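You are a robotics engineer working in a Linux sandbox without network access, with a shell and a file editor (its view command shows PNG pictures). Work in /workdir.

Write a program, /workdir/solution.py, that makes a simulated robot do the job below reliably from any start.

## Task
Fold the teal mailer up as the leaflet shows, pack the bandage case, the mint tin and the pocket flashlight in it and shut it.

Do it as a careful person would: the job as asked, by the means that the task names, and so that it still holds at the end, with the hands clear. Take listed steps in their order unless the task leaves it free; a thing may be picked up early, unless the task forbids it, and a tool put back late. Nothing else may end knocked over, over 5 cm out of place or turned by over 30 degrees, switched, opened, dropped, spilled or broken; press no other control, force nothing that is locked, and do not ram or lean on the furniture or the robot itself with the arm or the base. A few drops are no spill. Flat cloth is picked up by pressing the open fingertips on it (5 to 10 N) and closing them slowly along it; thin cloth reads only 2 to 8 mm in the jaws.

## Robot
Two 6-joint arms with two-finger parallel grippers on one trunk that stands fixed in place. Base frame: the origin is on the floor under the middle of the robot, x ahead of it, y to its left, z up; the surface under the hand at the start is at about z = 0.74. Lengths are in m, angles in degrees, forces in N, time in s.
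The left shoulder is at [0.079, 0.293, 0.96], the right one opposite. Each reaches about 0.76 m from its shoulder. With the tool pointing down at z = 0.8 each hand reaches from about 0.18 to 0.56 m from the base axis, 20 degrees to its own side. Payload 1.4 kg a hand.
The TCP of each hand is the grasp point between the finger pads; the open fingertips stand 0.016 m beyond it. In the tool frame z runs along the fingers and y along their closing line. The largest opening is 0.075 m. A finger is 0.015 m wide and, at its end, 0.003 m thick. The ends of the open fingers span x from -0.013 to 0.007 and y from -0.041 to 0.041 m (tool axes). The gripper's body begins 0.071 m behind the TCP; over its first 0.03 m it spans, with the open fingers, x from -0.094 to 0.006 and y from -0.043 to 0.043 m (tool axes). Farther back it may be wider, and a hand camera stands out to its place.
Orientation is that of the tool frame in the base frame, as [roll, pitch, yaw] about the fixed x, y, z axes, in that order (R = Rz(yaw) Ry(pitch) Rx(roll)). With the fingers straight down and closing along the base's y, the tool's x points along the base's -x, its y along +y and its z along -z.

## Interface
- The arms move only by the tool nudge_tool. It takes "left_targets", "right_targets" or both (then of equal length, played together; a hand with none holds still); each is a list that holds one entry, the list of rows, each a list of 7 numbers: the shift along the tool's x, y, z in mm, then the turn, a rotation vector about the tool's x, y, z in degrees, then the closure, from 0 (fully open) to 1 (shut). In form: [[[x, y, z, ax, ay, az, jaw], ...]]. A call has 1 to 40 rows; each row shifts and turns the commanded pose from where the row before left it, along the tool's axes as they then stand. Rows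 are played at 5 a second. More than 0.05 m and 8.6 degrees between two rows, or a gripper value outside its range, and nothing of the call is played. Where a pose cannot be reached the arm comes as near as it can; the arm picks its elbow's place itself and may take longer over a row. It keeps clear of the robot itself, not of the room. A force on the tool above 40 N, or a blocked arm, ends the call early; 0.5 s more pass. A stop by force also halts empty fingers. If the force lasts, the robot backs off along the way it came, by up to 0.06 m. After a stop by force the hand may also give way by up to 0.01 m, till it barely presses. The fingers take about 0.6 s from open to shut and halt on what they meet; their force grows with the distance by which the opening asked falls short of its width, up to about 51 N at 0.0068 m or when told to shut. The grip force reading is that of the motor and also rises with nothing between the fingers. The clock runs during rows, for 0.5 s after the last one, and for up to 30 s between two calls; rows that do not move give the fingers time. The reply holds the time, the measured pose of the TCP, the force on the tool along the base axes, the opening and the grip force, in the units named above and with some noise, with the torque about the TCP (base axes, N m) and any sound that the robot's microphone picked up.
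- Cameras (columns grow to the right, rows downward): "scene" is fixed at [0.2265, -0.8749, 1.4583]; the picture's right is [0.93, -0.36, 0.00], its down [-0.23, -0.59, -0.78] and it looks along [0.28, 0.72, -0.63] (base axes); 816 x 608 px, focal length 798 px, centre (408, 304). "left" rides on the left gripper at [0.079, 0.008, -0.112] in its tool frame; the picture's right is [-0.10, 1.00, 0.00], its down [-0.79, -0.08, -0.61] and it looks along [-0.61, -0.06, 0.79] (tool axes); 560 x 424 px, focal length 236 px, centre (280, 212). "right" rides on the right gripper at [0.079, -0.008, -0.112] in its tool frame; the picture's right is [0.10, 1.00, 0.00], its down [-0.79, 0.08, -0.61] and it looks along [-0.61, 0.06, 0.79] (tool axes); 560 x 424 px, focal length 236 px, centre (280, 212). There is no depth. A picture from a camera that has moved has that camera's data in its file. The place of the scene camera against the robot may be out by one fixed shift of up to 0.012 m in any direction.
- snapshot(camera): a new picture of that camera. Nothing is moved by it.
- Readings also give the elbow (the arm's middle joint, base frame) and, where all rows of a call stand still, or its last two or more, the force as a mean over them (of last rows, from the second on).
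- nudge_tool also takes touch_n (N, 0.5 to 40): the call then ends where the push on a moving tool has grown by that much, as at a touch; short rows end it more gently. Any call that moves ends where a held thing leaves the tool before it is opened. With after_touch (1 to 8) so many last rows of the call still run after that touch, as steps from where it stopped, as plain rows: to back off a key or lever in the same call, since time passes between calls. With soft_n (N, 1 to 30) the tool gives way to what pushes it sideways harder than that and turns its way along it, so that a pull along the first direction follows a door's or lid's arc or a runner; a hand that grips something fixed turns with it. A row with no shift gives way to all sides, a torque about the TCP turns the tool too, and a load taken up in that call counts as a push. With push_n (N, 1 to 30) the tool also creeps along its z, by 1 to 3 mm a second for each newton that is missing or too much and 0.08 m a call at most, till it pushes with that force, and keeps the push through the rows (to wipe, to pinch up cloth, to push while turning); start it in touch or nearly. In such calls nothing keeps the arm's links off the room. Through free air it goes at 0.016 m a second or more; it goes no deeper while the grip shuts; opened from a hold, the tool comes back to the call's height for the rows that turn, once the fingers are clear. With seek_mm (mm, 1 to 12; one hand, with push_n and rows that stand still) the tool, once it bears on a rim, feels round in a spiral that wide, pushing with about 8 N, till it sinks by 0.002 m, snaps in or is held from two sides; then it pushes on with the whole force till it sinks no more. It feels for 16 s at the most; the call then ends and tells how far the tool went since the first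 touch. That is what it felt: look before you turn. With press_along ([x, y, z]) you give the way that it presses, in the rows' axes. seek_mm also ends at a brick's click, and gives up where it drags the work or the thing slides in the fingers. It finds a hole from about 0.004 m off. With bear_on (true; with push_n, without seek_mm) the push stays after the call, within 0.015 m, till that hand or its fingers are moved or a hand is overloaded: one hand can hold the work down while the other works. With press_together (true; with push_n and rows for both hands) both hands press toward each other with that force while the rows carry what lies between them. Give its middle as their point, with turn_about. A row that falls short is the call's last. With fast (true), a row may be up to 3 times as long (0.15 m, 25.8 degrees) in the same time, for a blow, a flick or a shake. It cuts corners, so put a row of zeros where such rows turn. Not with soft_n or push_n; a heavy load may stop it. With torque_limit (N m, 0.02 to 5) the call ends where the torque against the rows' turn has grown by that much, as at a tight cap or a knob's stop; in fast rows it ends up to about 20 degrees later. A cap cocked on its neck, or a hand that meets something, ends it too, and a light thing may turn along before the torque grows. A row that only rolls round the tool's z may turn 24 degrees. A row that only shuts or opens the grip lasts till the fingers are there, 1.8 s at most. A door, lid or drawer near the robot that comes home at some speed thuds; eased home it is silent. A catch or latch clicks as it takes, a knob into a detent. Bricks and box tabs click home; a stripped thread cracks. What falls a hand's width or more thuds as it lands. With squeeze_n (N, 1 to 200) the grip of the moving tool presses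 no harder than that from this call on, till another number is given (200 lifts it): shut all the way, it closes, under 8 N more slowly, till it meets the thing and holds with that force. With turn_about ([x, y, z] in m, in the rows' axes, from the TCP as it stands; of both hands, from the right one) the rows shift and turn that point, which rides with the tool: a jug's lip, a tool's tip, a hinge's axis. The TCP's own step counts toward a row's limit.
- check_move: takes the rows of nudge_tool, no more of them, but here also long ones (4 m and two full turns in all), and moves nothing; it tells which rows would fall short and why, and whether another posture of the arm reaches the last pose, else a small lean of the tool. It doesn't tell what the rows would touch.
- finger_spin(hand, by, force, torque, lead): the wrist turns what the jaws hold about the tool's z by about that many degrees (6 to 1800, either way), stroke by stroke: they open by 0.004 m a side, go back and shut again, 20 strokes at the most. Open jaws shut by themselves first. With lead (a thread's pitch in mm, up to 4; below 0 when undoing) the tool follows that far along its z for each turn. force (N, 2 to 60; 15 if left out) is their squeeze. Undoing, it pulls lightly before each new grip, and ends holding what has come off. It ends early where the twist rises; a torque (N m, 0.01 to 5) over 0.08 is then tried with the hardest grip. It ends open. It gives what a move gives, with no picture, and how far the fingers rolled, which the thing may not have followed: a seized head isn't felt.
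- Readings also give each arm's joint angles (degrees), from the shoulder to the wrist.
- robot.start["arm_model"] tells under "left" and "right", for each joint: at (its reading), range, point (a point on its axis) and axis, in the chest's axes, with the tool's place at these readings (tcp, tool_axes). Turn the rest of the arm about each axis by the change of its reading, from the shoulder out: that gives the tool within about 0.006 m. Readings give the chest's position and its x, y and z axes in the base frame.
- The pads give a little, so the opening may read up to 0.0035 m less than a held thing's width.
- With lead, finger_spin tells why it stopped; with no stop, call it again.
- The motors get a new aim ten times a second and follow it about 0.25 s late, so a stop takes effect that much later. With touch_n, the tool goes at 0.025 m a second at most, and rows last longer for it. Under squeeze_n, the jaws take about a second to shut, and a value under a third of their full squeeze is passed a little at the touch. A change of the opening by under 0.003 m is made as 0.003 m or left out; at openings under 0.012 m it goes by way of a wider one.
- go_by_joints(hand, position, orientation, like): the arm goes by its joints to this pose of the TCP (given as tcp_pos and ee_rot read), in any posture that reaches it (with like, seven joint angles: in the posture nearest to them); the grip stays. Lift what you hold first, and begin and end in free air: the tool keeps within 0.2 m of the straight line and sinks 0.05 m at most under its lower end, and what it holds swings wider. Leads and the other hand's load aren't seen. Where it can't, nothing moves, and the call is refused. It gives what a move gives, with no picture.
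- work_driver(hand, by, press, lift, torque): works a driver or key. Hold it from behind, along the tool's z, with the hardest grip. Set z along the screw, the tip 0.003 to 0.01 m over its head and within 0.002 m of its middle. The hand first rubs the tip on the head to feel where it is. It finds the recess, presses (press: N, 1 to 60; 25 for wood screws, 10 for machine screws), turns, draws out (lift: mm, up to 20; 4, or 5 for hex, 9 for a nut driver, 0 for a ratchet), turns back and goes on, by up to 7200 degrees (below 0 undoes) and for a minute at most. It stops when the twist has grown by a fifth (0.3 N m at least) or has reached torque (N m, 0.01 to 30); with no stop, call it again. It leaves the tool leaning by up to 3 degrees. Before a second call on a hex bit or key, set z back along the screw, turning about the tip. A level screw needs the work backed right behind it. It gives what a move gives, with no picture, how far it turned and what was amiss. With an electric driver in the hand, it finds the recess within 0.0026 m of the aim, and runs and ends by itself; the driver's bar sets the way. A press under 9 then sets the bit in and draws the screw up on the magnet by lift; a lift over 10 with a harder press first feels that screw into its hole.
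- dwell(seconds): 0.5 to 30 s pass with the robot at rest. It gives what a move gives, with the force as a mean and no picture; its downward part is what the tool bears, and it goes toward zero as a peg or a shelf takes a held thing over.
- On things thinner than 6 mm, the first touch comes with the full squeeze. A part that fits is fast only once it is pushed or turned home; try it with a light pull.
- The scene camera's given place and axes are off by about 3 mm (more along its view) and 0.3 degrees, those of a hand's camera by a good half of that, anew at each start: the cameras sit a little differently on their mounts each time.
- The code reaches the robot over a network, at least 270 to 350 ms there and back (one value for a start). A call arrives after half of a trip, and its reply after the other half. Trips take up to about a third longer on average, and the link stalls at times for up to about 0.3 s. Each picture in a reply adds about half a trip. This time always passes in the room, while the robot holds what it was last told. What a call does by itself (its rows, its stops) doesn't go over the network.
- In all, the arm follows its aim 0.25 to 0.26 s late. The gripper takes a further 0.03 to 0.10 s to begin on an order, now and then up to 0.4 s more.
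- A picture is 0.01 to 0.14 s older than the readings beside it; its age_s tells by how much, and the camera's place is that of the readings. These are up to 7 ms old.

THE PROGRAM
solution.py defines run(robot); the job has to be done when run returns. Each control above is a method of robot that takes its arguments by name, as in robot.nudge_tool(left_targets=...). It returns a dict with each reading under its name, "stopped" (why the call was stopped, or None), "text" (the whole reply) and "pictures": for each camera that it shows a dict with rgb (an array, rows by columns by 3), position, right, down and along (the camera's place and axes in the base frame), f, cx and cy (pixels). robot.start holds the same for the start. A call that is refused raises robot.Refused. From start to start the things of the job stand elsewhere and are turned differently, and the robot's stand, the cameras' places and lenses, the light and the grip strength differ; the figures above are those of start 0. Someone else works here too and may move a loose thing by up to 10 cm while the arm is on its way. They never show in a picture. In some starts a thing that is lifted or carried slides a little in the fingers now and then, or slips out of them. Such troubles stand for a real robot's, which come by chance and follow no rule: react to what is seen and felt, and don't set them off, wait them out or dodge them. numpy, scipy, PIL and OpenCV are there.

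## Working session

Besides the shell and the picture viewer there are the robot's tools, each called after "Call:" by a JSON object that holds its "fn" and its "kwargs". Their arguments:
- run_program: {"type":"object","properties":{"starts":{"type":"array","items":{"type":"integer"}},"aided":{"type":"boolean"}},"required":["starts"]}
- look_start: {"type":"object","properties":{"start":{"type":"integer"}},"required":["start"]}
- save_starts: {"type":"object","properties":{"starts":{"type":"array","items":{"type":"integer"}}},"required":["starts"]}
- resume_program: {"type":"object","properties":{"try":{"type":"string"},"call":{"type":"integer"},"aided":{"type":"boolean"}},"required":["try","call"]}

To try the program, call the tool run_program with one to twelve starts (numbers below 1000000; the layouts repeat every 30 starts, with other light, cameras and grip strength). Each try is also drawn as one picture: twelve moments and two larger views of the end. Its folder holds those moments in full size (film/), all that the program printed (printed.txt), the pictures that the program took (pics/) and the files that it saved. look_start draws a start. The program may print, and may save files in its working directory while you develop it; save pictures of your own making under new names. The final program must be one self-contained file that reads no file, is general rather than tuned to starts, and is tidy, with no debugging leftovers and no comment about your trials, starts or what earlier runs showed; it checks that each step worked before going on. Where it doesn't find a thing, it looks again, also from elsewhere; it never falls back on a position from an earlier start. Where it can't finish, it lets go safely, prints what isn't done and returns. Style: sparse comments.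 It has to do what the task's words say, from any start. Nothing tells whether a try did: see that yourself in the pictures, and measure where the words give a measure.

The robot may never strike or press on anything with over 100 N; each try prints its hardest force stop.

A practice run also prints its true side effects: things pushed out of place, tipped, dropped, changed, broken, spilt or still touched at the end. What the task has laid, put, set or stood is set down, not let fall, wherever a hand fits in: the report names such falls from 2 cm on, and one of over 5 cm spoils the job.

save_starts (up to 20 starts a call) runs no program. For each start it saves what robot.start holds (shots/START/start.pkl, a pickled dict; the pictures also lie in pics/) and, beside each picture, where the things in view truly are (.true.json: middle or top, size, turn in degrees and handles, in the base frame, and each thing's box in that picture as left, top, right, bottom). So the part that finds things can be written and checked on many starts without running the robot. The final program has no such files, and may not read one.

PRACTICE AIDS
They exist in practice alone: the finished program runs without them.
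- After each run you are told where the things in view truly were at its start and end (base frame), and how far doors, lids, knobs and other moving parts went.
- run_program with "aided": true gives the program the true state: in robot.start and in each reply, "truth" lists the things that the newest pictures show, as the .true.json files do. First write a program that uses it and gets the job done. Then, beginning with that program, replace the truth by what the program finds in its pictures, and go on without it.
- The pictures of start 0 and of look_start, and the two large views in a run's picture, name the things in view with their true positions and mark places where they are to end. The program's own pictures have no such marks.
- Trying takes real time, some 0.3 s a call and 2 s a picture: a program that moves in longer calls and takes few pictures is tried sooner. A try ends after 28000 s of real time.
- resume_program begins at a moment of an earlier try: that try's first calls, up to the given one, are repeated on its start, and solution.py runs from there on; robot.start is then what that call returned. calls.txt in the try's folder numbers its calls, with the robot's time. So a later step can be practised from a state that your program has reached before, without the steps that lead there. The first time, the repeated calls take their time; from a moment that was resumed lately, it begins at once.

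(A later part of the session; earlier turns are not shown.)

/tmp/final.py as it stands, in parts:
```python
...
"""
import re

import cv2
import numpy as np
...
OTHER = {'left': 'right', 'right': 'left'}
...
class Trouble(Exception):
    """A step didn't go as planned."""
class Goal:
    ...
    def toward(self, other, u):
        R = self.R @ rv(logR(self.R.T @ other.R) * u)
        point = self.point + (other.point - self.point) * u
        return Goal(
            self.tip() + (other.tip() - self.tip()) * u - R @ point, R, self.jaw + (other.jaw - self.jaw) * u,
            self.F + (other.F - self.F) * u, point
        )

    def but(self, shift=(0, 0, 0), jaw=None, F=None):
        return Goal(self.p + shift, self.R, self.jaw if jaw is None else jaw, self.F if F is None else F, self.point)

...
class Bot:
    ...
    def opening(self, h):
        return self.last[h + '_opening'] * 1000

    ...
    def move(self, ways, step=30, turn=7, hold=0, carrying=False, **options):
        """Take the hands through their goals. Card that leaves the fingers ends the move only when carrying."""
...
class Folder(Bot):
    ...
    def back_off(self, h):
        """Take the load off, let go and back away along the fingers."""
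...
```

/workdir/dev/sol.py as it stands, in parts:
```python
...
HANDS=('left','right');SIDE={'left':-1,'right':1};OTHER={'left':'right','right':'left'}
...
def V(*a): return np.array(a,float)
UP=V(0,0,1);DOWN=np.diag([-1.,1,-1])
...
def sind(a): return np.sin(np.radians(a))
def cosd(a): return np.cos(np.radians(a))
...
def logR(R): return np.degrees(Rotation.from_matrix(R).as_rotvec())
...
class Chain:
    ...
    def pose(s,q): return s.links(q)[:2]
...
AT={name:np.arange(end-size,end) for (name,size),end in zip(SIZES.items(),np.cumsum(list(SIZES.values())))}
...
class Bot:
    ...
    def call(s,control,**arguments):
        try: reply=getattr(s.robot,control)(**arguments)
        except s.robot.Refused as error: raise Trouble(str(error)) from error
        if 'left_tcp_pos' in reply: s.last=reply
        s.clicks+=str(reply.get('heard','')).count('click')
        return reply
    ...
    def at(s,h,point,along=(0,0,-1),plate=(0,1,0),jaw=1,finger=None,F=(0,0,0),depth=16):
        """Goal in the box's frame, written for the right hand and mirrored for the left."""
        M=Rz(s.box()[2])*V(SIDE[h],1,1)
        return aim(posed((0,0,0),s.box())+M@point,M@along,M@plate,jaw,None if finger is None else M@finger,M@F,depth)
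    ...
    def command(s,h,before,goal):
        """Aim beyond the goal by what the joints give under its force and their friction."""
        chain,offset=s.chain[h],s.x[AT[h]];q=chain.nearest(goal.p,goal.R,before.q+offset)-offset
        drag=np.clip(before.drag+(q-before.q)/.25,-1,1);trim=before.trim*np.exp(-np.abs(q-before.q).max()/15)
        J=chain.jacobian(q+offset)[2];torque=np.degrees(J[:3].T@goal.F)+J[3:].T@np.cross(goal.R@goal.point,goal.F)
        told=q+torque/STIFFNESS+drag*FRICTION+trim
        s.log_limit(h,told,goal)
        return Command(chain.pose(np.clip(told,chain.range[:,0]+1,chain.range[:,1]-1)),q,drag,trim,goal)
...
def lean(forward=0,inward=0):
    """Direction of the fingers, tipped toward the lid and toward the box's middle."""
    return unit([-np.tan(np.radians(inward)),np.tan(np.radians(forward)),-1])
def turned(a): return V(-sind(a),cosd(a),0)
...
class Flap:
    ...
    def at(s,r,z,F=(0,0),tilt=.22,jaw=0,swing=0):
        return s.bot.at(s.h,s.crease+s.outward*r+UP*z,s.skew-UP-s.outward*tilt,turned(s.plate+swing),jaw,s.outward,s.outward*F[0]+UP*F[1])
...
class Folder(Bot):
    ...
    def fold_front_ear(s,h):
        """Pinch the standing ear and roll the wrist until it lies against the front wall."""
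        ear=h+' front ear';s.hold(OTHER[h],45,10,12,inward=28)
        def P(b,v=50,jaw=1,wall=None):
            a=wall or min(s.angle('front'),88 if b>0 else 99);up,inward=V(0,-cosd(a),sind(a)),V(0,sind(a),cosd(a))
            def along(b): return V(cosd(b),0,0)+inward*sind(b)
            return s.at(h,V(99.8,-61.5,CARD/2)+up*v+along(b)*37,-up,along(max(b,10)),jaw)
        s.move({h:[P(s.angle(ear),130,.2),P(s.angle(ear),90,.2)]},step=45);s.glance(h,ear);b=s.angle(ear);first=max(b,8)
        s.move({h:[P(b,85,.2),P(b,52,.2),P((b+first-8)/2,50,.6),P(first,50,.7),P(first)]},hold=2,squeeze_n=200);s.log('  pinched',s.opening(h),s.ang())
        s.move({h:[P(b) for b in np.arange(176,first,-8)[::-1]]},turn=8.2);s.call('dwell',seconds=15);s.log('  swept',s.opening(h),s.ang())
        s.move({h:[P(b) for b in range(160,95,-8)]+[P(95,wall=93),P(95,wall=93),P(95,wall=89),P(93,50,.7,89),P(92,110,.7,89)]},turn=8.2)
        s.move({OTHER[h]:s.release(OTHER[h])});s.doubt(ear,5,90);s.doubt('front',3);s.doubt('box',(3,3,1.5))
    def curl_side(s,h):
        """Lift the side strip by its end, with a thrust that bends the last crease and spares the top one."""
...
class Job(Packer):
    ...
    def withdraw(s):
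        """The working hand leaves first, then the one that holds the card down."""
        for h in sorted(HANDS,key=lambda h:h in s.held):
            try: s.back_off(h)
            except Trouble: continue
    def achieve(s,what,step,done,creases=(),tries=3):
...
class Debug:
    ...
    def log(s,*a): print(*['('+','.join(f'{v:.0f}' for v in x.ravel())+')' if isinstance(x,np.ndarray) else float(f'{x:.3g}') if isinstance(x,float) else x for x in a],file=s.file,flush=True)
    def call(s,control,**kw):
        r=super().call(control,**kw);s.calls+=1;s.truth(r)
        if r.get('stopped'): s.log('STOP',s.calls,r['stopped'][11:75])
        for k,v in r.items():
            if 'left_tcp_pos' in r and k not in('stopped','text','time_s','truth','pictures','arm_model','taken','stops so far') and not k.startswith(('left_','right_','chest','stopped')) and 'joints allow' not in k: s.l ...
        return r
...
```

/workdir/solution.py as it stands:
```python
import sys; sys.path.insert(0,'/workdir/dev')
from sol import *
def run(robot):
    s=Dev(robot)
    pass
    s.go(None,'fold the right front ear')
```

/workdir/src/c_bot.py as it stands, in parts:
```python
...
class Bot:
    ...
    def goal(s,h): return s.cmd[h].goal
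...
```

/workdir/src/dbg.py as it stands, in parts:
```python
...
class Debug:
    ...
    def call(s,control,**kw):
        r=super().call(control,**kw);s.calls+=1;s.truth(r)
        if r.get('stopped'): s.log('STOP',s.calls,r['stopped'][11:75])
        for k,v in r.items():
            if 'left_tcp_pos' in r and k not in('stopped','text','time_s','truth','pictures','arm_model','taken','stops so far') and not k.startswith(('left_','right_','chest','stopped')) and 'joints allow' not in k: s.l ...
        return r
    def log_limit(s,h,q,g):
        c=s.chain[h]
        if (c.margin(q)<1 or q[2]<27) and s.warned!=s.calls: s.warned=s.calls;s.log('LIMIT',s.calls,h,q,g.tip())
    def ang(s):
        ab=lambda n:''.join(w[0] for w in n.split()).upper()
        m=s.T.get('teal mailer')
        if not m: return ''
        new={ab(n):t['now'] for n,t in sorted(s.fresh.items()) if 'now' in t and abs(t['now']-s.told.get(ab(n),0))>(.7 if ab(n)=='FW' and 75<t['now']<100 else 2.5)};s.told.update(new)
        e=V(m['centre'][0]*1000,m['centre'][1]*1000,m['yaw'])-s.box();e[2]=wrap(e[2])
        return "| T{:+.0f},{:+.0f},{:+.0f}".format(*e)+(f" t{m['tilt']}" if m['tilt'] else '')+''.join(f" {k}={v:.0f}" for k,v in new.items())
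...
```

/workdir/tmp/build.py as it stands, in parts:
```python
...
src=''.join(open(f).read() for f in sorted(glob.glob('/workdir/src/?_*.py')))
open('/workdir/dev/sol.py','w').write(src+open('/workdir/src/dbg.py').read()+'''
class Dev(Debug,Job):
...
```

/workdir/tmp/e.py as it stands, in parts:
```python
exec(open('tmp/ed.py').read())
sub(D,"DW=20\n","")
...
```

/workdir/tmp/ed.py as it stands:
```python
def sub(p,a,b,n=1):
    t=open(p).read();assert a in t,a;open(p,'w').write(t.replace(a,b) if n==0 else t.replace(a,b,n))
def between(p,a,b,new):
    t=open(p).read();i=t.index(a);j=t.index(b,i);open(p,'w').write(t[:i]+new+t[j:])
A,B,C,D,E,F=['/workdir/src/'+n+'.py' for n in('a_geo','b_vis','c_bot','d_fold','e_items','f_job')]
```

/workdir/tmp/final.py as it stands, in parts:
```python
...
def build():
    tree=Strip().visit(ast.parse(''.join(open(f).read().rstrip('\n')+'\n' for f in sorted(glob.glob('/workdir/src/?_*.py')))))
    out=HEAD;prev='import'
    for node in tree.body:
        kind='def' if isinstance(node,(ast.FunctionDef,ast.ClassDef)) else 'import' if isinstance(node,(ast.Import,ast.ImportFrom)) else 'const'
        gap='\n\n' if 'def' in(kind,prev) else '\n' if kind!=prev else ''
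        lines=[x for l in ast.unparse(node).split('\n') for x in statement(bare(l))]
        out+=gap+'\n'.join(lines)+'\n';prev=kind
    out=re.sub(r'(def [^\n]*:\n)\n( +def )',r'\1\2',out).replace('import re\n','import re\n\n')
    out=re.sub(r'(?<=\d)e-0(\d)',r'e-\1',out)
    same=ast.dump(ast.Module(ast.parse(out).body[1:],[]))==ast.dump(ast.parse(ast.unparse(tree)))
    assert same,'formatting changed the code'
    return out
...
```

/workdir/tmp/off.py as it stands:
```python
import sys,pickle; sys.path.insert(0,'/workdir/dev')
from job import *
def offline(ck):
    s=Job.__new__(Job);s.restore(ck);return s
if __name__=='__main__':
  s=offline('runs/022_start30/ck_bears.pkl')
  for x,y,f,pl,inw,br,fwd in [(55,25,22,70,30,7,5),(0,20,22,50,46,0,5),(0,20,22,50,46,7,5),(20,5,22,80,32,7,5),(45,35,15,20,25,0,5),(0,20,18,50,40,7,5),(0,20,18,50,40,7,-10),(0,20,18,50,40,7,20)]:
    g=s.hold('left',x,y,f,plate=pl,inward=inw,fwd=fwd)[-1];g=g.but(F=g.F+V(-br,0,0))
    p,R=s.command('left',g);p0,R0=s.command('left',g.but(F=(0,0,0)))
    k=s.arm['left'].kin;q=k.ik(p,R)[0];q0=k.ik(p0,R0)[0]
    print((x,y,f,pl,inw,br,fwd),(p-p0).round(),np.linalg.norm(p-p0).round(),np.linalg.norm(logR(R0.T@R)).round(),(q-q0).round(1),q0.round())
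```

```bash
cd /workdir; ls runs/118_start82/v1[5-9]*; cat tmp/sheet.py | head -30; cat tmp/geo.py | head -60
```

```text
runs/118_start82/v150_pry.png
runs/118_start82/v154_glance.png
runs/118_start82/v164_achieve.png
runs/118_start82/v167_stroke.png
runs/118_start82/v173_stroke.png
runs/118_start82/v177_achieve.png
runs/118_start82/v181_glance.png
runs/118_start82/v195_achieve.png
runs/118_start82/v199_glance.png
import sys,glob,os
from PIL import Image,ImageDraw
# usage: sheet.py [run] cols scale crop(x0,y0,x1,y1 or -) names...
a=sys.argv[1:]
d=sorted(glob.glob('/workdir/runs/*'))[-1]
if a[0].startswith('r'): d=glob.glob('/workdir/runs/%03d_*'%int(a.pop(0)[1:]))[0]
cols=int(a[0]);sc=float(a[1]);crop=None if a[2]=='-' else tuple(map(int,a[2].split(',')))
fs=[]
for n in a[3:]: fs+=sorted(glob.glob(f'{d}/pics/*{n}*.png')) or sorted(glob.glob(f'{d}/{n}*.png'))
ims=[]
for f in fs:
    im=Image.open(f).convert('RGB')
    if crop: im=im.crop(crop)
    im=im.resize((int(im.width*sc),int(im.height*sc)),Image.LANCZOS); ImageDraw.Draw(im).text((3,3),os.path.basename(f),fill=(255,255,0)); ims.append(im)
w=max(i.width for i in ims);h=max(i.height for i in ims)
W=Image.new('RGB',(w*cols,h*((len(ims)+cols-1)//cols)))
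for k,i in enumerate(ims): W.paste(i,(k%cols*w,k//cols*h))
W.save('/workdir/tmp/a.png')
import sys; sys.path.insert(0,'/workdir/dev'); sys.path.insert(0,'/workdir/tmp')
from job import *
from off import offline
from scipy.spatial import cKDTree
def boxpts(x,y,z,d=5):
    g=np.stack(np.meshgrid(*[np.linspace(a,b,max(2,int((b-a)/d)+1)) for a,b in(x,y,z)],indexing='ij'),-1)
    m=np.ones(g.shape[:3],bool);m[1:-1,1:-1,1:-1]=False;return g[m]
def capsule(a,b,r,d=7):
    L=np.linalg.norm(b-a);e=(b-a)/max(L,1e-6);u=unit(np.cross(e,[.3,.5,.81]));v=np.cross(e,u)
    return np.array([a+e*t+r*(u*np.cos(p)+v*np.sin(p)) for t in np.linspace(0,L,int(L/d)+2) for p in np.linspace(0,6.28,int(6.28*r/d),endpoint=False)])
def parts(jaw):
    F=[]
    for z in np.arange(16,-66,-2.5):
        x0=np.interp(-z,[-16,-6,8,30,52],[-4,-13,-25,-50,-94]);t=np.interp(-z,[-16,10,60],[2.5,6,24])
        for x in np.linspace(x0,6,int((6-x0)/3)+2): F+=[(x,(1-jaw)*37.5,z),(x,(1-jaw)*37.5+t,z)]
    F=np.array(F)
    return {'f+':F,'f-':F*[1,-1,1],'body':np.vstack([boxpts((-94,6),(-43,43),(-95,-71)),capsule(V(-45,0,-95),V(-45,0,-200),30),boxpts((-115,-15),(-30,30),(-205,-150),8)]),
      'cam':np.vstack([boxpts((76,100),(-18,18),(-133,-109)),capsule(V(-15,0,-121),V(80,0,-121),5,4)])}
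def hand(s,h,g,arm=True):
    D={k:v@g.R.T+g.p for k,v in parts(g.jaw).items()}
    q,e=s.arm[h].kin.ik(g.p,g.R,s.arm[h].q+s.x[IX[h]],clip=False);P=s.arm[h].kin.fk(q,True)[3];lim=s.arm[h].kin.lim
    D['arm']=np.vstack([capsule(P[2],P[3],35,10),capsule(P[3],P[4],35,10)])
    return D,q,e,min((q-lim[:,0]).min(),(lim[:,1]-q).min())
def card(s,ang):
    o,B=s.box();F=frames(ang);out={}
    for k,m in MODEL.items():
        P=np.array(m[3],np.float32);lo,hi=P.min(0),P.max(0)
        G=np.stack(np.meshgrid(*[np.linspace(a,b,int((b-a)/3)+2) for a,b in zip(lo,hi)]),-1).reshape(-1,2)
        G=G[[cv2.pointPolygonTest(P,tuple(map(float,p)),True)>=-.01 for p in G]]
        out[k]=(np.c_[G,np.full(len(G),T/2)]@F[k][0].T+F[k][1])@B.T+o
    return out
def near(A,Bs,lim):
    r=[]
    for kb,b in Bs.items():
        t=cKDTree(b)
        for ka,a in A.items():
            d=t.query(a,distance_upper_bound=lim)[0].min()
            if d<lim: r.append((d,f'{ka}/{kb} {d:.0f}'))
    return ', '.join(x for _,x in sorted(r))
def report(s,goals,ang=None,lim=15,name='',skip=()):
    H={};t=name
    for h,g in goals.items():
        H[h],q,e,m=hand(s,h,g);A=np.vstack(list(H[h].values()));B=np.vstack([H[h][k] for k in('body','cam','arm')])
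        t+=f' | {h[0]} m{m:.0f}'+(f' UNREACH{e:.0f}' if e>1 else '')+f' x{A[A[:,2]<910][:,0].min(initial=999):.0f} z{B[:,2].min()-TABLE:.0f}'
        if ang is not None: t+=' '+near(H[h],{k:v for k,v in card(s,ang).items() if k not in skip},lim)
    if len(H)>1: t+=' | hands '+near(H['left'],H['right'],30)
    print(t);return H
def picture(s,H,ang,path='tmp/a.png'):
    o,B=s.box();ims=[]
    for ax in((0,1,2),(0,2,1),(1,2,0)):
        im=np.full((420,480,3),255,np.uint8);pts=[];col=[]
        for k,v in card(s,ang).items(): pts.append(v);col+=[(160,150+hash(k)%80,40)]*len(v)
        for h,D in H.items():
            for k,v in D.items(): pts.append(v);col+=[((200,60,60) if h=='left' else (60,60,200)) if k!='arm' else (170,170,170)]*len(v)
        P=(np.vstack(pts)-o)@B
        for i in np.argsort(P[:,ax[2]]*(-1 if ax[2]==1 else 1)): cv2.circle(im,(int(240+P[i,ax[0]]*.85),int((240 if ax[1]==1 else 400)-P[i,ax[1]]*.85)),1,col[i],-1)
        ims.append(im)
    cv2.imwrite(path,np.hstack(ims))
```

```bash
cd /workdir; cat tmp/rx; cat > /workdir/dev/exp1.py <<'E'
from sol import *
def test(s):
    def rows(h,goals):
        c=s.cmd[h];out=[]
        for g in goals:
            n=s.command(h,c,g);(p0,R0),(p1,R1)=c.pose,n.pose
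            out.append(np.r_[R0.T@(p1-p0),logR(R0.T@R1),1].round(4).tolist());c=n
        return [out]
    box=s.box()
    for pose in((388,-1,-88),(370,60,-86),(395,-15,-96)):
      s.x[AT['box']]=pose
      for h in HANDS:
        g=OTHER[h];line=[]
        def P(b,v=50,dx=0):
            a=88;up,inward=V(0,-cosd(a),sind(a)),V(0,sind(a),cosd(a))
            def along(b): return V(cosd(b),0,0)+inward*sind(b)
            return s.at(h,V(99.8-dx,-61.5,CARD/2)+up*v+along(b)*37,-up,along(max(b,10)),1)
        for x,y,inw,fw,pl in((45,10,28,5,20),(60,10,28,5,20),(45,30,28,5,20),(58,28,28,5,20),(58,28,28,-5,20),(58,28,34,0,20),(58,28,28,5,0),(58,28,28,5,-20)):
            hold=s.at(g,(x,y,CARD),lean(fw,inw),turned(pl),F=-12*UP)
            way=[P(b,dx=-40) for b in(30,80,130,176)]+[P(176,dx=d) for d in range(-30,61,5)]
            r=s.call('check_move',**{h+'_targets':rows(h,way),g+'_targets':rows(g,[hold]*len(way))})
            t=' '.join(str(v) for k,v in r.items() if 'short' in k);m=[int(a) for a in re.findall(r'row (\d+): the arm would meet',t)]
            line.append(f"{-30+5*(min(m)-5) if m else 'ok'}"+('?' if t and not m else ''))
        s.log(pose,h,*line)
E
tmp/rx 118 177 "import exp1; exp1.test(s)"; cat solution.py
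```

```text
#!/bin/bash
# rx run call 'python stmts on s' -> solution.py that resumes and runs the statements
cd /workdir; python3 tmp/build.py; d=$(ls -d /workdir/runs/$1*|tail -1)
cat > solution.py <<F
import sys,traceback; sys.path.insert(0,'/workdir/dev')
from sol import *
def run(robot):
    s=Dev(robot,'$d/ck_$(printf %03d $2).pkl')
    try:
        $3
    except Exception: s.log(traceback.format_exc()[-400:])
    s.check('END')
F
import sys,traceback; sys.path.insert(0,'/workdir/dev')
from sol import *
def run(robot):
    s=Dev(robot,'/workdir/runs/118_start82/ck_177.pkl')
    try:
        import exp1; exp1.test(s)
    except Exception: s.log(traceback.format_exc()[-400:])
    s.check('END')
```

Call:
{"fn": "resume_program", "kwargs": {"try": "118_start82", "call": 177, "aided": true}}

```text
start 82: the program ran to its end; ended at 330 s after 48 calls; force stops 0; side effects: none; picture: runs/119_start82/film.png
truly, at the start (base frame, m): teal mailer middle [0.521, 0.108, 0.741], turned 54.0 degrees; bandage case middle [0.412, 0.437, 0.748], turned -167.0 degrees; teal mailer inside top [0.517, 0.11, 0.743], turned 54.0 degrees; mint tin middle [0.603, 0.397, 0.748], turned -55.0 degrees; pocket flashlight middle [0.37, -0.31, 0.748], turned -46.0 degrees; teal mailer left inner wall middle [0.395, -0.068, 0.741], turned to 0.0 degrees (shut 90.0, open 0.0); teal mailer left back ear middle [0.369, 0.06, 0.741], turned to 0.0 degrees (shut 90.0, open 0.0); teal mailer left wall top middle [0.417, -0.037, 0.741], turned to 0.0 degrees (shut 90.0, open 0.0); teal mailer left lid wing middle [0.295, 0.123, 0.741], turned to 0.0 degrees (shut 90.0, open 0.0); teal mailer left outer wall middle [0.44, -0.005, 0.741], turned to 0.0 degrees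 (shut 90.0, open 0.0); teal mailer left front ear middle [0.524, -0.052, 0.741], turned to -0.0 degrees (shut 90.0, open 0.0); teal mailer back wall middle [0.442, 0.164, 0.741], turned to -0.0 degrees (shut 90.0, open 0.0); teal mailer lid middle [0.364, 0.22, 0.741], turned to -0.0 degrees (shut 90.0, open 0.0); teal mailer tuck flap middle [0.29, 0.273, 0.741], turned to -0.0 degrees (shut 90.0, open 0.0); teal mailer right lid wing middle [0.433, 0.316, 0.741], turned to 0.0 degrees (shut 90.0, open 0.0); teal mailer front wall middle [0.599, 0.051, 0.741], turned to 0.0 degrees (shut 90.0, open 0.0)
truly, at the end (base frame, m): teal mailer middle [0.396, 0.001, 0.742], turned -87.0 degrees; bandage case middle [0.345, 0.479, 0.748], turned -147.0 degrees; teal mailer inside top [0.4, 0.001, 0.743], turned -87.0 degrees; mint tin middle [0.603, 0.397, 0.748], turned -55.0 degrees; pocket flashlight middle [0.365, -0.404, 0.748], turned -20.0 degrees; teal mailer right front ear middle [0.326, -0.122, 0.778], turned to -45.3 degrees (shut 90.0, open 0.0); teal mailer right inner wall middle [0.408, -0.215, 0.742], turned to 0.0 degrees (shut 90.0, open 0.0); teal mailer left front ear middle [0.313, 0.116, 0.778], turned to -45.3 degrees (shut 90.0, open 0.0); teal mailer left inner wall middle [0.384, 0.217, 0.742], turned to 0.0 degrees (shut 90.0, open 0.0); teal mailer right wall top middle [0.406, -0.176, 0.742], turned to 0.1 degrees (shut 90.0, open 0.0); teal mailer left wall top middle [0.386, 0.179, 0.742], turned to 0.0 degrees (shut 90.0, open 0.0); teal mailer right outer wall middle [0.404, -0.138, 0.741], turned to -0.0 degrees (shut 90.0, open 0.0); teal mailer left outer wall middle [0.389, 0.14, 0.741], turned to -0.0 degrees (shut 90.0, open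 0.0); teal mailer left back ear middle [0.485, 0.134, 0.742], turned to 0.0 degrees (shut 90.0, open 0.0); teal mailer right back ear middle [0.499, -0.121, 0.742], turned to 0.0 degrees (shut 90.0, open 0.0); teal mailer front wall middle [0.339, -0.002, 0.777], turned to 96.5 degrees (shut 90.0, open 0.0)
truly, parts that move: teal mailer left inner wall turns from 90 (shut) to 0 (open) degrees: 0 at the start, 0 to 0 on the way, 0 at the end; teal mailer left back ear turns from 90 (shut) to 0 (open) degrees: 0 at the start, 0 to 0.1 on the way, 0 at the end; teal mailer left wall top turns from 90 (shut) to 0 (open) degrees: 0 at the start, 0 to 0.1 on the way, 0 at the end; teal mailer left lid wing turns from 90 (shut) to 0 (open) degrees: 0 at the start, 0 to 0.1 on the way, 0.1 at the end; teal mailer left outer wall turns from 90 (shut) to 0 (open) degrees: 0 at the start, 0 to 0.2 on the way, -0 at the end; teal mailer left front ear turns from 90 (shut) to 0 (open) degrees: -0 at the start, -78.9 to -0 on the way, -45.3 at the end; teal mailer back wall turns from 90 (shut) to 0 (open) degrees: -0 at the start, -0.1 to -0 on the way, -0 at the end; teal mailer lid turns from 90 (shut) to 0 (open) degrees: -0 at the start, -0 to -0 on the way, 0 at the end
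```

```bash
cd /workdir; cat runs/119_start82/log.txt | cut -c1-250 | head -30
```

```text
(388, -1, -88) left 5 20 20 30 60 ok 45 60
(388, -1, -88) right 15 35 40 50 ok ok ok ok
(370, 60, -86) left 5 20 20 30 60 60 45 55
(370, 60, -86) right 20 35 35 50 ok ok ok ok
(395, -15, -96) left 10 20 20 30 ok ok 45 55
(395, -15, -96) right 20 35 35 45 ok ok 60 ok
CK 225 END 312s
```

```bash
cd /workdir; python3 - <<'E'
exec(open('tmp/ed.py').read())
sub(D,"s.hold(OTHER[h],45,10,12,inward=28)","s.hold(OTHER[h],56,26,12,forward=0,inward=28)")
sub('src/dbg.py',"""        r=super().call(control,**kw);s.calls+=1""","""        if control=='nudge_tool' and getattr(s,'probe',0): s.probing(kw)
        r=super().call(control,**kw);s.calls+=1""")
sub('src/dbg.py',"    def log_limit(","""    def probing(s,kw):
        hs=[h for h in HANDS if h+'_targets' in kw];hit=None
        for d in(30,20,10):
            t={h+'_targets':[[np.r_[s.cmd[h].pose[1].T@V(0,SIDE[h]*d/len(hs),0),0,0,0,s.goal(h).jaw].round(4).tolist()]+kw[h+'_targets'][0][:39]] for h in hs}
            r=s.robot.check_move(**t);s.calls+=1;t=' '.join(str(v) for k,v in r.items() if 'short' in k)
            if 'other arm' not in t: break
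            hit=d,re.findall(r'row (\\d+): the arm would meet the other',t)[:2]
        if hit: s.log('NEAR',s.calls,hit,len(kw[hs[0]+'_targets'][0]),[f.function for f in inspect.stack()[3:6]])
    def log_limit(""")
E
PRE='s.probe=1' tmp/rs; cat solution.py
```

```text
import sys; sys.path.insert(0,'/workdir/dev')
from sol import *
def run(robot):
    s=Dev(robot)
    s.probe=1
    s.go()
```

Call:
{"fn": "run_program", "kwargs": {"starts": [82,76], "aided": true}}

```text
start 82: the program ran to its end; ended at 1181 s after 955 calls; force stops 0; side effects: none; picture: runs/120_start82/film.png
truly, at the start (base frame, m): teal mailer middle [0.521, 0.108, 0.741], turned 54.0 degrees; bandage case middle [0.412, 0.437, 0.748], turned -167.0 degrees; teal mailer inside top [0.517, 0.11, 0.743], turned 54.0 degrees; mint tin middle [0.603, 0.397, 0.748], turned -55.0 degrees; pocket flashlight middle [0.37, -0.31, 0.748], turned -46.0 degrees; teal mailer left inner wall middle [0.395, -0.068, 0.741], turned to 0.0 degrees (shut 90.0, open 0.0); teal mailer left back ear middle [0.369, 0.06, 0.741], turned to 0.0 degrees (shut 90.0, open 0.0); teal mailer left wall top middle [0.417, -0.037, 0.741], turned to 0.0 degrees (shut 90.0, open 0.0); teal mailer left lid wing middle [0.295, 0.123, 0.741], turned to 0.0 degrees (shut 90.0, open 0.0); teal mailer left outer wall middle [0.44, -0.005, 0.741], turned to 0.0 degrees (shut 90.0, open 0.0); teal mailer left front ear middle [0.524, -0.052, 0.741], turned to -0.0 degrees (shut 90.0, open 0.0); teal mailer back wall middle [0.442, 0.164, 0.741], turned to -0.0 degrees (shut 90.0, open 0.0); teal mailer lid middle [0.364, 0.22, 0.741], turned to -0.0 degrees (shut 90.0, open 0.0); teal mailer tuck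 flap middle [0.29, 0.273, 0.741], turned to -0.0 degrees (shut 90.0, open 0.0); teal mailer right lid wing middle [0.433, 0.316, 0.741], turned to 0.0 degrees (shut 90.0, open 0.0); teal mailer front wall middle [0.599, 0.051, 0.741], turned to 0.0 degrees (shut 90.0, open 0.0)
truly, at the end (base frame, m): teal mailer right wall top middle [0.4, -0.088, 0.813], turned to 88.5 degrees (shut 90.0, open 0.0); teal mailer left wall top middle [0.432, 0.11, 0.813], turned to 89.2 degrees (shut 90.0, open 0.0); teal mailer right outer wall middle [0.399, -0.091, 0.777], turned to 89.6 degrees (shut 90.0, open 0.0); teal mailer right lid wing middle [0.402, -0.08, 0.785], turned to 90.4 degrees (shut 90.0, open 0.0); teal mailer right inner wall middle [0.4, -0.084, 0.778], turned to 90.9 degrees (shut 90.0, open 0.0); teal mailer left outer wall middle [0.433, 0.113, 0.777], turned to 89.6 degrees (shut 90.0, open 0.0); teal mailer left lid wing middle [0.431, 0.101, 0.785], turned to 90.1 degrees (shut 90.0, open 0.0); teal mailer left inner wall middle [0.432, 0.106, 0.778], turned to 90.2 degrees (shut 90.0, open 0.0); teal mailer tuck flap middle [0.358, 0.02, 0.778], turned to 89.4 degrees (shut 90.0, open 0.0); teal mailer front wall middle [0.355, 0.021, 0.777], turned to 89.4 degrees (shut 90.0, open 0.0); teal mailer lid middle [0.416, 0.011, 0.811], turned to 90.2 degrees (shut 90.0, open 0.0); teal mailer back wall middle [0.476, 0.001, 0.777], turned to 90.9 degrees (shut 90.0, open 0.0)
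truly, parts that move: teal mailer left inner wall turns from 90 (shut) to 0 (open) degrees: 0 at the start, 0 to 139.4 on the way, 90.2 at the end; teal mailer left back ear turns from 90 (shut) to 0 (open) degrees: 0 at the start, 0 to 172 on the way, 89.6 at the end; teal mailer left wall top turns from 90 (shut) to 0 (open) degrees: 0 at the start, -0.4 to 91.4 on the way, 89.2 at the end; teal mailer left lid wing turns from 90 (shut) to 0 (open) degrees: 0 at the start, -2.5 to 172 on the way, 90.1 at the end; teal mailer left outer wall turns from 90 (shut) to 0 (open) degrees: 0 at the start, 0 to 90.6 on the way, 89.6 at the end; teal mailer left front ear turns from 90 (shut) to 0 (open) degrees: -0 at the start, -78.7 to 166.9 on the way, 89.6 at the end; teal mailer back wall turns from 90 (shut) to 0 (open) degrees: -0 at the start, -0 to 91.5 on the way, 90.9 at the end; teal mailer lid turns from 90 (shut) to 0 (open) degrees: -0 at the start, -2.2 to 91.2 on the way, 90.2 at the end

start 76: the program ran to its end; ended at 1065 s after 838 calls; force stops 0; side effects: none; picture: runs/120_start76/film.png
truly, at the start (base frame, m): teal mailer middle [0.285, 0.002, 0.741], turned -113.0 degrees; bandage case middle [0.529, 0.183, 0.748], turned -178.0 degrees; teal mailer inside top [0.289, 0.001, 0.743], turned -113.0 degrees; mint tin middle [0.514, 0.372, 0.748], turned 134.0 degrees; pocket flashlight middle [0.351, -0.283, 0.748], turned -65.0 degrees; teal mailer left inner wall middle [0.371, 0.201, 0.741], turned to 0.0 degrees (shut 90.0, open 0.0); teal mailer right back ear middle [0.323, -0.153, 0.741], turned to 0.0 degrees (shut 90.0, open 0.0); teal mailer left wall top middle [0.356, 0.166, 0.741], turned to 0.0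 degrees (shut 90.0, open 0.0); teal mailer right outer wall middle [0.23, -0.125, 0.741], turned to 0.0 degrees (shut 90.0, open 0.0); teal mailer left outer wall middle [0.34, 0.13, 0.741], turned to 0.0 degrees (shut 90.0, open 0.0); teal mailer back wall middle [0.374, -0.036, 0.741], turned to -0.0 degrees (shut 90.0, open 0.0); teal mailer right wall top middle [0.215, -0.161, 0.741], turned to 0.0 degrees (shut 90.0, open 0.0); teal mailer left front ear middle [0.248, 0.157, 0.741], turned to -0.0 degrees (shut 90.0, open 0.0); teal mailer right lid wing middle [0.415, -0.183, 0.741], turned to 0.0 degrees (shut 90.0, open 0.0); teal mailer right inner wall middle [0.2, -0.196, 0.741], turned to 0.0 degrees (shut 90.0, open 0.0); teal mailer lid middle [0.462, -0.074, 0.741], turned to -0.0 degrees (shut 90.0, open 0.0)
truly, at the end (base frame, m): teal mailer right wall top middle [0.397, -0.103, 0.813], turned to 89.0 degrees (shut 90.0, open 0.0); teal mailer left wall top middle [0.442, 0.093, 0.813], turned to 86.6 degrees (shut 90.0, open 0.0); teal mailer right outer wall middle [0.397, -0.106, 0.777], turned to 89.6 degrees (shut 90.0, open 0.0); teal mailer right lid wing middle [0.4, -0.095, 0.784], turned to 90.4 degrees (shut 90.0, open 0.0); teal mailer left outer wall middle [0.442, 0.096, 0.777], turned to 89.6 degrees (shut 90.0, open 0.0); teal mailer right inner wall middle [0.398, -0.099, 0.778], turned to 90.4 degrees (shut 90.0, open 0.0); teal mailer left lid wing middle [0.441, 0.085, 0.784], turned to 89.5 degrees (shut 90.0, open 0.0); teal mailer left inner wall middle [0.441, 0.089, 0.778], turned to 92.8 degrees (shut 90.0, open 0.0); teal mailer front wall middle [0.359, 0.009, 0.777], turned to 89.3 degrees (shut 90.0, open 0.0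); teal mailer tuck flap middle [0.362, 0.008, 0.776], turned to 88.8 degrees (shut 90.0, open 0.0); teal mailer lid middle [0.42, -0.005, 0.811], turned to 90.9 degrees (shut 90.0, open 0.0); teal mailer back wall middle [0.479, -0.018, 0.777], turned to 91.0 degrees (shut 90.0, open 0.0); leaflet middle [0.629, -0.395, 0.873], turned -93.0 degrees
truly, parts that move: teal mailer left inner wall turns from 90 (shut) to 0 (open) degrees: 0 at the start, 0 to 137.7 on the way, 92.8 at the end; teal mailer right back ear turns from 90 (shut) to 0 (open) degrees: 0 at the start, 0 to 172 on the way, 89.5 at the end; teal mailer left wall top turns from 90 (shut) to 0 (open) degrees: 0 at the start, 0 to 89.3 on the way, 86.6 at the end; teal mailer right outer wall turns from 90 (shut) to 0 (open) degrees: 0 at the start, 0 to 90.4 on the way, 89.6 at the end; teal mailer left outer wall turns from 90 (shut) to 0 (open) degrees: 0 at the start, 0 to 90.5 on the way, 89.6 at the end; teal mailer back wall turns from 90 (shut) to 0 (open) degrees: -0 at the start, -0 to 91.1 on the way, 91 at the end; teal mailer right wall top turns from 90 (shut) to 0 (open) degrees: 0 at the start, -0.6 to 90.7 on the way, 89 at the end; teal mailer left front ear turns from 90 (shut) to 0 (open) degrees: -0 at the start, -78.2 to 167 on the way, 89.6 at the end
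```

```bash
cd /workdir; for d in runs/120*; do echo $d; grep -E "^==|NEAR|TROUBLE|EXTRA.*reach|STOP" $d/log.txt | grep -B1 -E "NEAR|TROUBLE|EXTRA|STOP" | cut -c1-200; done
```

```text
runs/120_start76
== fold the right front ear 226 cpu25
NEAR 236 (30, ['17']) 21 ['fold_front_ear', '<lambda>', 'placed_step']
NEAR 240 (30, ['4']) 18 ['fold_front_ear', '<lambda>', 'placed_step']
--
== close the sides 388 cpu34
STOP 476 row 1 (right hand): the held thing left the tool; the commanded 
STOP 526 row 2 (left hand): the held thing left the tool; the commanded p
runs/120_start82
== fold the front wall 199 cpu24
NEAR 224 (30, ['1']) 15 ['park', 'pry', 'fold_front']
NEAR 240 (30, ['13']) 13 ['work', 'sweep', 'fold_front']
--
== fold the left front ear 269 cpu28
NEAR 280 (20, ['17']) 21 ['fold_front_ear', '<lambda>', 'placed_step']
NEAR 285 (20, ['5']) 18 ['fold_front_ear', '<lambda>', 'placed_step']
== fold the right front ear 293 cpu30
NEAR 306 (30, ['5']) 18 ['fold_front_ear', '<lambda>', 'placed_step']
--
== close the sides 442 cpu37
STOP 536 row 3 (right hand): the held thing left the tool; the commanded 
NEAR 544 (30, ['12']) 15 ['turn_ear_in', 'close_sides', 'erect']
NEAR 592 (30, ['9']) 11 ['close_sides', 'erect', 'go']
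NEAR 595 (30, ['1']) 10 ['park', 'erect', 'go']
```

```bash
cd /workdir; python3 - <<'E'
exec(open('tmp/ed.py').read())
sub(D,"s.hold(OTHER[h],56,26,12,forward=0,inward=28)","s.hold(OTHER[h],56,26,12,forward=-5,inward=28)")
sub(D,"""s.log('  pinched',s.opening(h),s.ang())
        s.move({h:[P(b) for b in np.arange(176,first,-8)[::-1]]},turn=8.2);s.call""","""s.log('  pinched',s.opening(h),s.ang())
        if not 1<s.opening(h)<4.5: raise Trouble('missed the ear')
        way=[P(b) for b in np.arange(176,first,-8)[::-1]];s.move({h:way[:-3]},turn=8.2)
        with suppress(Trouble): s.move({h:way[-3:]},turn=8.2,resumes=0)
        s.call""")
sub(A,"import re\n","import re\nfrom contextlib import suppress\n")
sub(F,"""            try: s.back_off(h)
            except Trouble: continue""","""            with suppress(Trouble): s.back_off(h)""")
sub('tmp/final.py',"replace('import re\\n','import re\\n\\n')","replace('import suppress\\n','import suppress\\n\\n')")
sub('src/dbg.py',"    def log_limit(","""    def move(s,ways,*a,**kw):
        h=list(ways)[0]
        if getattr(s,'slips',0) and kw.get('carrying') and inspect.stack()[1].function=='pack' and len(ways[h])==3:
            u=s.slips.pop(0)
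            if u is not None:
                i=int(u);g=ways[h][i].toward(ways[h][min(2,i+1)],u-i);super().move({h:ways[h][:i+1]+[g]},step=25)
                super().move({h:[g.but(jaw=0)]*3+[g]},hold=3);s.log('INJECT slip',u);raise Trouble('the held thing left the tool')
        return super().move(ways,*a,**kw)
    def log_limit(""")
E
grep -h "^CK" runs/120_start76/log.txt | tail -12; grep -c sight runs/112*/log.txt; grep -h "  pinched [0-9.]* |" runs/112*/log.txt runs/120*/log.txt | awk '{print $2}' | sort | uniq -c; grep -h "sight" runs/112*/log.txt | awk '{print $0}' | cut -c1-90 | head -5; cat tmp/build.py
```

```text
CK 434 raised 589s
CK 466 rolled 621s
CK 487 right 655s
CK 518 rolled 686s
CK 548 pack the bandage case 725s
CK 583 pack the mint tin 765s
CK 623 pack the pocket flashlight 807s
CK 654 fold the left wing 843s
CK 697 fold the right wing 894s
CK 744 fold the tuck 951s
CK 781 shut the lid 996s
CK 838 END 1063s
runs/112_start100/log.txt:12
runs/112_start61/log.txt:10
runs/112_start67/log.txt:12
runs/112_start68/log.txt:12
runs/112_start71/log.txt:10
runs/112_start72/log.txt:10
runs/112_start73/log.txt:8
runs/112_start74/log.txt:8
runs/112_start75/log.txt:10
runs/112_start77/log.txt:12
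runs/112_start78/log.txt:10
runs/112_start80/log.txt:18
      6 1.9
     16 2.0
      1 2.1
      5 2.2
look 9 sight 0.0% (426,114,-111)  | T+1,+2,+0
  sight pocket flashlight (330,-220,72) 0.921 T-0,-1,+0 z0
look 24 sight 11.0% (424,115,-111)  | T+3,+1,-0
  sight mint tin (712,209,34) 0.32 T+6,+7,-12 z0
look 325 sight 0.0% (408,18,-89)  | T+0,+2,+0
import glob,sys
src=''.join(open(f).read() for f in sorted(glob.glob('/workdir/src/?_*.py')))
open('/workdir/dev/sol.py','w').write(src+open('/workdir/src/dbg.py').read()+'''
class Dev(Debug,Job):
    def go(s,first=None,last=None):
        import traceback,time
        try:
            for name,step in s.steps():
                if first and first not in name: continue
                first=None;s.log('==',name,s.calls,f'cpu{time.process_time():.0f}');step()
                if last and last in name: break
            s.check('END');s.log(s.ang())
        except Trouble as e: s.check('GAVE UP');s.log(e,s.ang())
        except Exception: s.log(traceback.format_exc()[-900:])
''')
```

```bash
cd /workdir; PRE='s.probe=0;s.slips=[0.9,None,1.55,None,1.95]' tmp/rs 120_start76 548 'pack the bandage' ; cat solution.py
```

```text
import sys; sys.path.insert(0,'/workdir/dev')
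from sol import *
def run(robot):
    s=Dev(robot,'/workdir/runs/120_start76/ck_548.pkl')
    s.probe=0;s.slips=[0.9,None,1.55,None,1.95]
    s.go('pack the bandage')
```

Call:
{"fn": "resume_program", "kwargs": {"try": "120_start76", "call": 548, "aided": true}}

```text
start 76: the program ran to its end; ended at 1207 s after 253 calls; force stops 2, the hardest at 70 N; side effects: wb light was dropped, not set down; pocket flashlight was let fall 9 cm into its place; picture: runs/121_start76/film.png
truly, at the start (base frame, m): teal mailer middle [0.285, 0.002, 0.741], turned -113.0 degrees; bandage case middle [0.529, 0.183, 0.748], turned -178.0 degrees; teal mailer inside top [0.289, 0.001, 0.743], turned -113.0 degrees; mint tin middle [0.514, 0.372, 0.748], turned 134.0 degrees; pocket flashlight middle [0.351, -0.283, 0.748], turned -65.0 degrees; teal mailer left inner wall middle [0.371, 0.201, 0.741], turned to 0.0 degrees (shut 90.0, open 0.0); teal mailer right back ear middle [0.323, -0.153, 0.741], turned to 0.0 degrees (shut 90.0, open 0.0); teal mailer left wall top middle [0.356, 0.166, 0.741], turned to 0.0 degrees (shut 90.0, open 0.0); teal mailer right outer wall middle [0.23, -0.125, 0.741], turned to 0.0 degrees (shut 90.0, open 0.0); teal mailer left outer wall middle [0.34, 0.13, 0.741], turned to 0.0 degrees (shut 90.0, open 0.0); teal mailer back wall middle [0.374, -0.036, 0.741], turned to -0.0 degrees (shut 90.0, open 0.0); teal mailer right wall top middle [0.215, -0.161, 0.741], turned to 0.0 degrees (shut 90.0, open 0.0); teal mailer left front ear middle [0.248, 0.157, 0.741], turned to -0.0 degrees (shut 90.0, open 0.0); teal mailer right lid wing middle [0.415, -0.183, 0.741], turned to 0.0 degrees (shut 90.0, open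 0.0); teal mailer right inner wall middle [0.2, -0.196, 0.741], turned to 0.0 degrees (shut 90.0, open 0.0); teal mailer lid middle [0.462, -0.074, 0.741], turned to -0.0 degrees (shut 90.0, open 0.0)
truly, at the end (base frame, m): teal mailer right wall top middle [0.393, -0.099, 0.813], turned to 88.8 degrees (shut 90.0, open 0.0); teal mailer left wall top middle [0.446, 0.094, 0.813], turned to 87.2 degrees (shut 90.0, open 0.0); teal mailer right outer wall middle [0.392, -0.103, 0.777], turned to 89.6 degrees (shut 90.0, open 0.0); teal mailer right lid wing middle [0.396, -0.092, 0.784], turned to 89.2 degrees (shut 90.0, open 0.0); teal mailer right inner wall middle [0.394, -0.096, 0.778], turned to 90.6 degrees (shut 90.0, open 0.0); teal mailer left outer wall middle [0.447, 0.097, 0.777], turned to 89.6 degrees (shut 90.0, open 0.0); teal mailer left lid wing middle [0.445, 0.086, 0.784], turned to 89.4 degrees (shut 90.0, open 0.0); teal mailer left inner wall middle [0.445, 0.09, 0.778], turned to 92.2 degrees (shut 90.0, open 0.0); teal mailer front wall middle [0.36, 0.014, 0.777], turned to 89.3 degrees (shut 90.0, open 0.0); teal mailer tuck flap middle [0.363, 0.013, 0.776], turned to 88.5 degrees (shut 90.0, open 0.0); teal mailer lid middle [0.42, -0.003, 0.81], turned to 91.1 degrees (shut 90.0, open 0.0); teal mailer back wall middle [0.478, -0.019, 0.777], turned to 91.1 degrees (shut 90.0, open 0.0); leaflet middle [0.626, -0.397, 0.873], turned -92.0 degrees
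truly, parts that move: teal mailer left inner wall turns from 90 (shut) to 0 (open) degrees: 0 at the start, 0 to 137.7 on the way, 92.2 at the end; teal mailer right back ear turns from 90 (shut) to 0 (open) degrees: 0 at the start, 0 to 172 on the way, 89.5 at the end; teal mailer left wall top turns from 90 (shut) to 0 (open) degrees: 0 at the start, 0 to 89.3 on the way, 87.2 at the end; teal mailer right outer wall turns from 90 (shut) to 0 (open) degrees: 0 at the start, 0 to 90.4 on the way, 89.6 at the end; teal mailer left outer wall turns from 90 (shut) to 0 (open) degrees: 0 at the start, 0 to 90.5 on the way, 89.6 at the end; teal mailer back wall turns from 90 (shut) to 0 (open) degrees: -0 at the start, -0 to 91.1 on the way, 91.1 at the end; teal mailer right wall top turns from 90 (shut) to 0 (open) degrees: 0 at the start, -0.6 to 90.7 on the way, 88.8 at the end; teal mailer left front ear turns from 90 (shut) to 0 (open) degrees: -0 at the start, -78.2 to 167 on the way, 89.6 at the end
```

```bash
cd /workdir; cut -c1-170 runs/121_start76/log.txt | awk '/== fold the left wing/{exit}1'
```

```text
== pack the bandage case 548 cpu1
CK 548 pack the bandage case 727s
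look 550 sight 38.3% (401,30,-90)  | T+15,-9,-1
  sight bandage case (406,443,22) 0.879 T+20,-14,-2 z0
  down {'turn': 0, 'tilt': 26, 'slant': 0} (1,0,-4) (-2,-2,10)
  picked 51.5 (2,0,1) T+18,-13,-2 z19 tilt1
INJECT slip 0.9
look 561 see_inside 0.5% (401,30,-90)  | T+15,-9,-1
  inside (-235,-7,14) 0.893
look 564 see_inside 0.7% (401,30,-90)  | T+15,-9,-1
  inside (-221,-3,14) 0.272
look 568 hunt 0.0% (401,31,-90)  | T+15,-10,-1
  item bandage case (372,282,-4) 0.861 T+21,-9,+0 z0
look 572 achieve 0.1% (401,31,-90)  | T+15,-10,-1
CK 572 pack the bandage case 775s
look 574 sight 0.3% (401,31,-90)  | T+15,-10,-1
  sight bandage case (374,281,-4) 0.87 T+19,-8,+0 z0
  down {'turn': 0, 'tilt': 26, 'slant': 0} (2,-1,-3) (-4,-3,13)
  picked 51.5 (1,-2,1) T+19,-7,-1 z22 tilt1
look 581 glance 0.4% (401,31,-90)  | T+15,-10,-1
  put (0,1,-4) (-1,1,7) 51.5
look 590 see_inside 0.4% (401,31,-90)  | T+15,-9,-1
  inside (7,4,14) 0.908
look 594 achieve 0.1% (401,31,-90)  | T+15,-9,-1
== pack the mint tin 594 cpu3
CK 594 pack the mint tin 809s
look 596 sight 0.0% (401,31,-90)  | T+15,-9,-1
  sight mint tin (488,386,-46) 0.873 T+26,-14,+0 z0
look 598 sight 0.0% (401,31,-90)  | T+15,-9,-1
  sight mint tin (489,386,-46) 0.857 T+25,-14,+0 z0
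  down {'turn': 0, 'tilt': 26, 'slant': 0} (0,-2,-4) (-3,-1,5)
  picked 41.4 (3,0,3) T+22,-14,-2 z17 tilt1
INJECT slip 1.55
look 609 see_inside 0.5% (401,31,-90)  | T+15,-9,-1
  inside (-157,-8,14) 0.963
look 612 see_inside 0.9% (401,31,-90)  | T+15,-9,-1
  inside (-170,-10,14) 0.183
look 616 hunt 0.0% (401,32,-90)  | T+15,-10,-1
  item mint tin (400,184,-6) 0.732 T+19,-9,-2 z0
look 620 achieve 0.1% (401,32,-90)  | T+15,-10,-1
CK 620 pack the mint tin 862s
look 622 sight 0.0% (401,32,-89)  | T+15,-10,-2
  sight mint tin (396,184,-6) 0.751 T+23,-9,-2 z0
  down {'turn': 270, 'tilt': 26, 'slant': 12} (3,-1,-11) (-2,3,17)
  picked 60.5 (2,-1,1) T+20,-10,-1 z14 tilt1
  spot (400,300,-270)
  put (3,-1,-9) (-5,0,17) 60.5
look 635 achieve 0.1% (401,32,-89)  | T+15,-10,-2
CK 635 pack the mint tin 892s
look 637 sight 0.0% (401,32,-89)  | T+15,-10,-2
  sight mint tin (401,299,-90) 0.874 T+23,-11,-2 z0
  down {'turn': 180, 'tilt': 26, 'slant': 0} (1,-2,-4) (-1,0,7)
  picked 41.4 (0,-2,0) T+23,-11,-2 z21
look 644 glance 0.5% (400,32,-89)  | T+16,-10,-2
  put (-2,1,-6) (-3,2,8) 41.4
look 652 see_inside 0.5% (400,32,-89)  | T+16,-11,-2
  inside (-46,3,14) 0.967
look 656 achieve 0.1% (401,32,-89)  | T+15,-11,-2
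== pack the pocket flashlight 656 cpu8
CK 656 pack the pocket flashlight 928s
look 658 sight 25.9% (401,32,-89)  | T+15,-11,-2
  sight pocket flashlight (341,-274,-64) 0.921 T+10,-9,-1 z0
  down {'turn': 0, 'tilt': 26, 'slant': 0} (3,-0,-0) (0,-0,5)
  picked 27.4 (1,-1,-0) T+8,-11,-1 z28
EXTRA 664 heard thud
INJECT slip 1.95
look 669 see_inside 0.6% (401,32,-89)  | T+15,-11,-2
  inside (66,5,14) 0.947
  inside (-50,-32,14) 0.0341
  inside (-112,-31,14) 0.0215
look 673 achieve 0.1% (400,32,-89)  | T+16,-11,-2
```

```bash
cd /workdir; grep -n "STOP\|TROUBLE" runs/121_start76/log.txt | cut -c1-150; grep -A3 "^CK 548" runs/120_start76/log.txt | cut -c1-120; grep -n "stop" runs/121_start76/calls.txt | head; tail -3 runs/121_start76/calls.txt
```

```text
102:STOP 729 row 10 (right hand): the force on the tool passed its limit at 7
103:TROUBLE stopped in row 10 (right hand): the force on the t | T+11,-10,-2
109:STOP 741 row 2 (right hand): the force on the tool passed its limit at 40
110:TROUBLE stopped in row 2 (right hand): the force on the to | T+12,-10,-2
CK 548 pack the bandage case 725s
look 551 sight 36.9% (401,30,-90)  | T+15,-9,-1
  sight bandage case (406,443,22) 0.873 T+20,-14,-2 z0
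  down {'turn': 0, 'tilt': 26, 'slant': 0} (1,0,-4) (-2,-2,12)
799 1205.6 s snapshot
800 1206.1 s snapshot
801 1206.6 s snapshot
```

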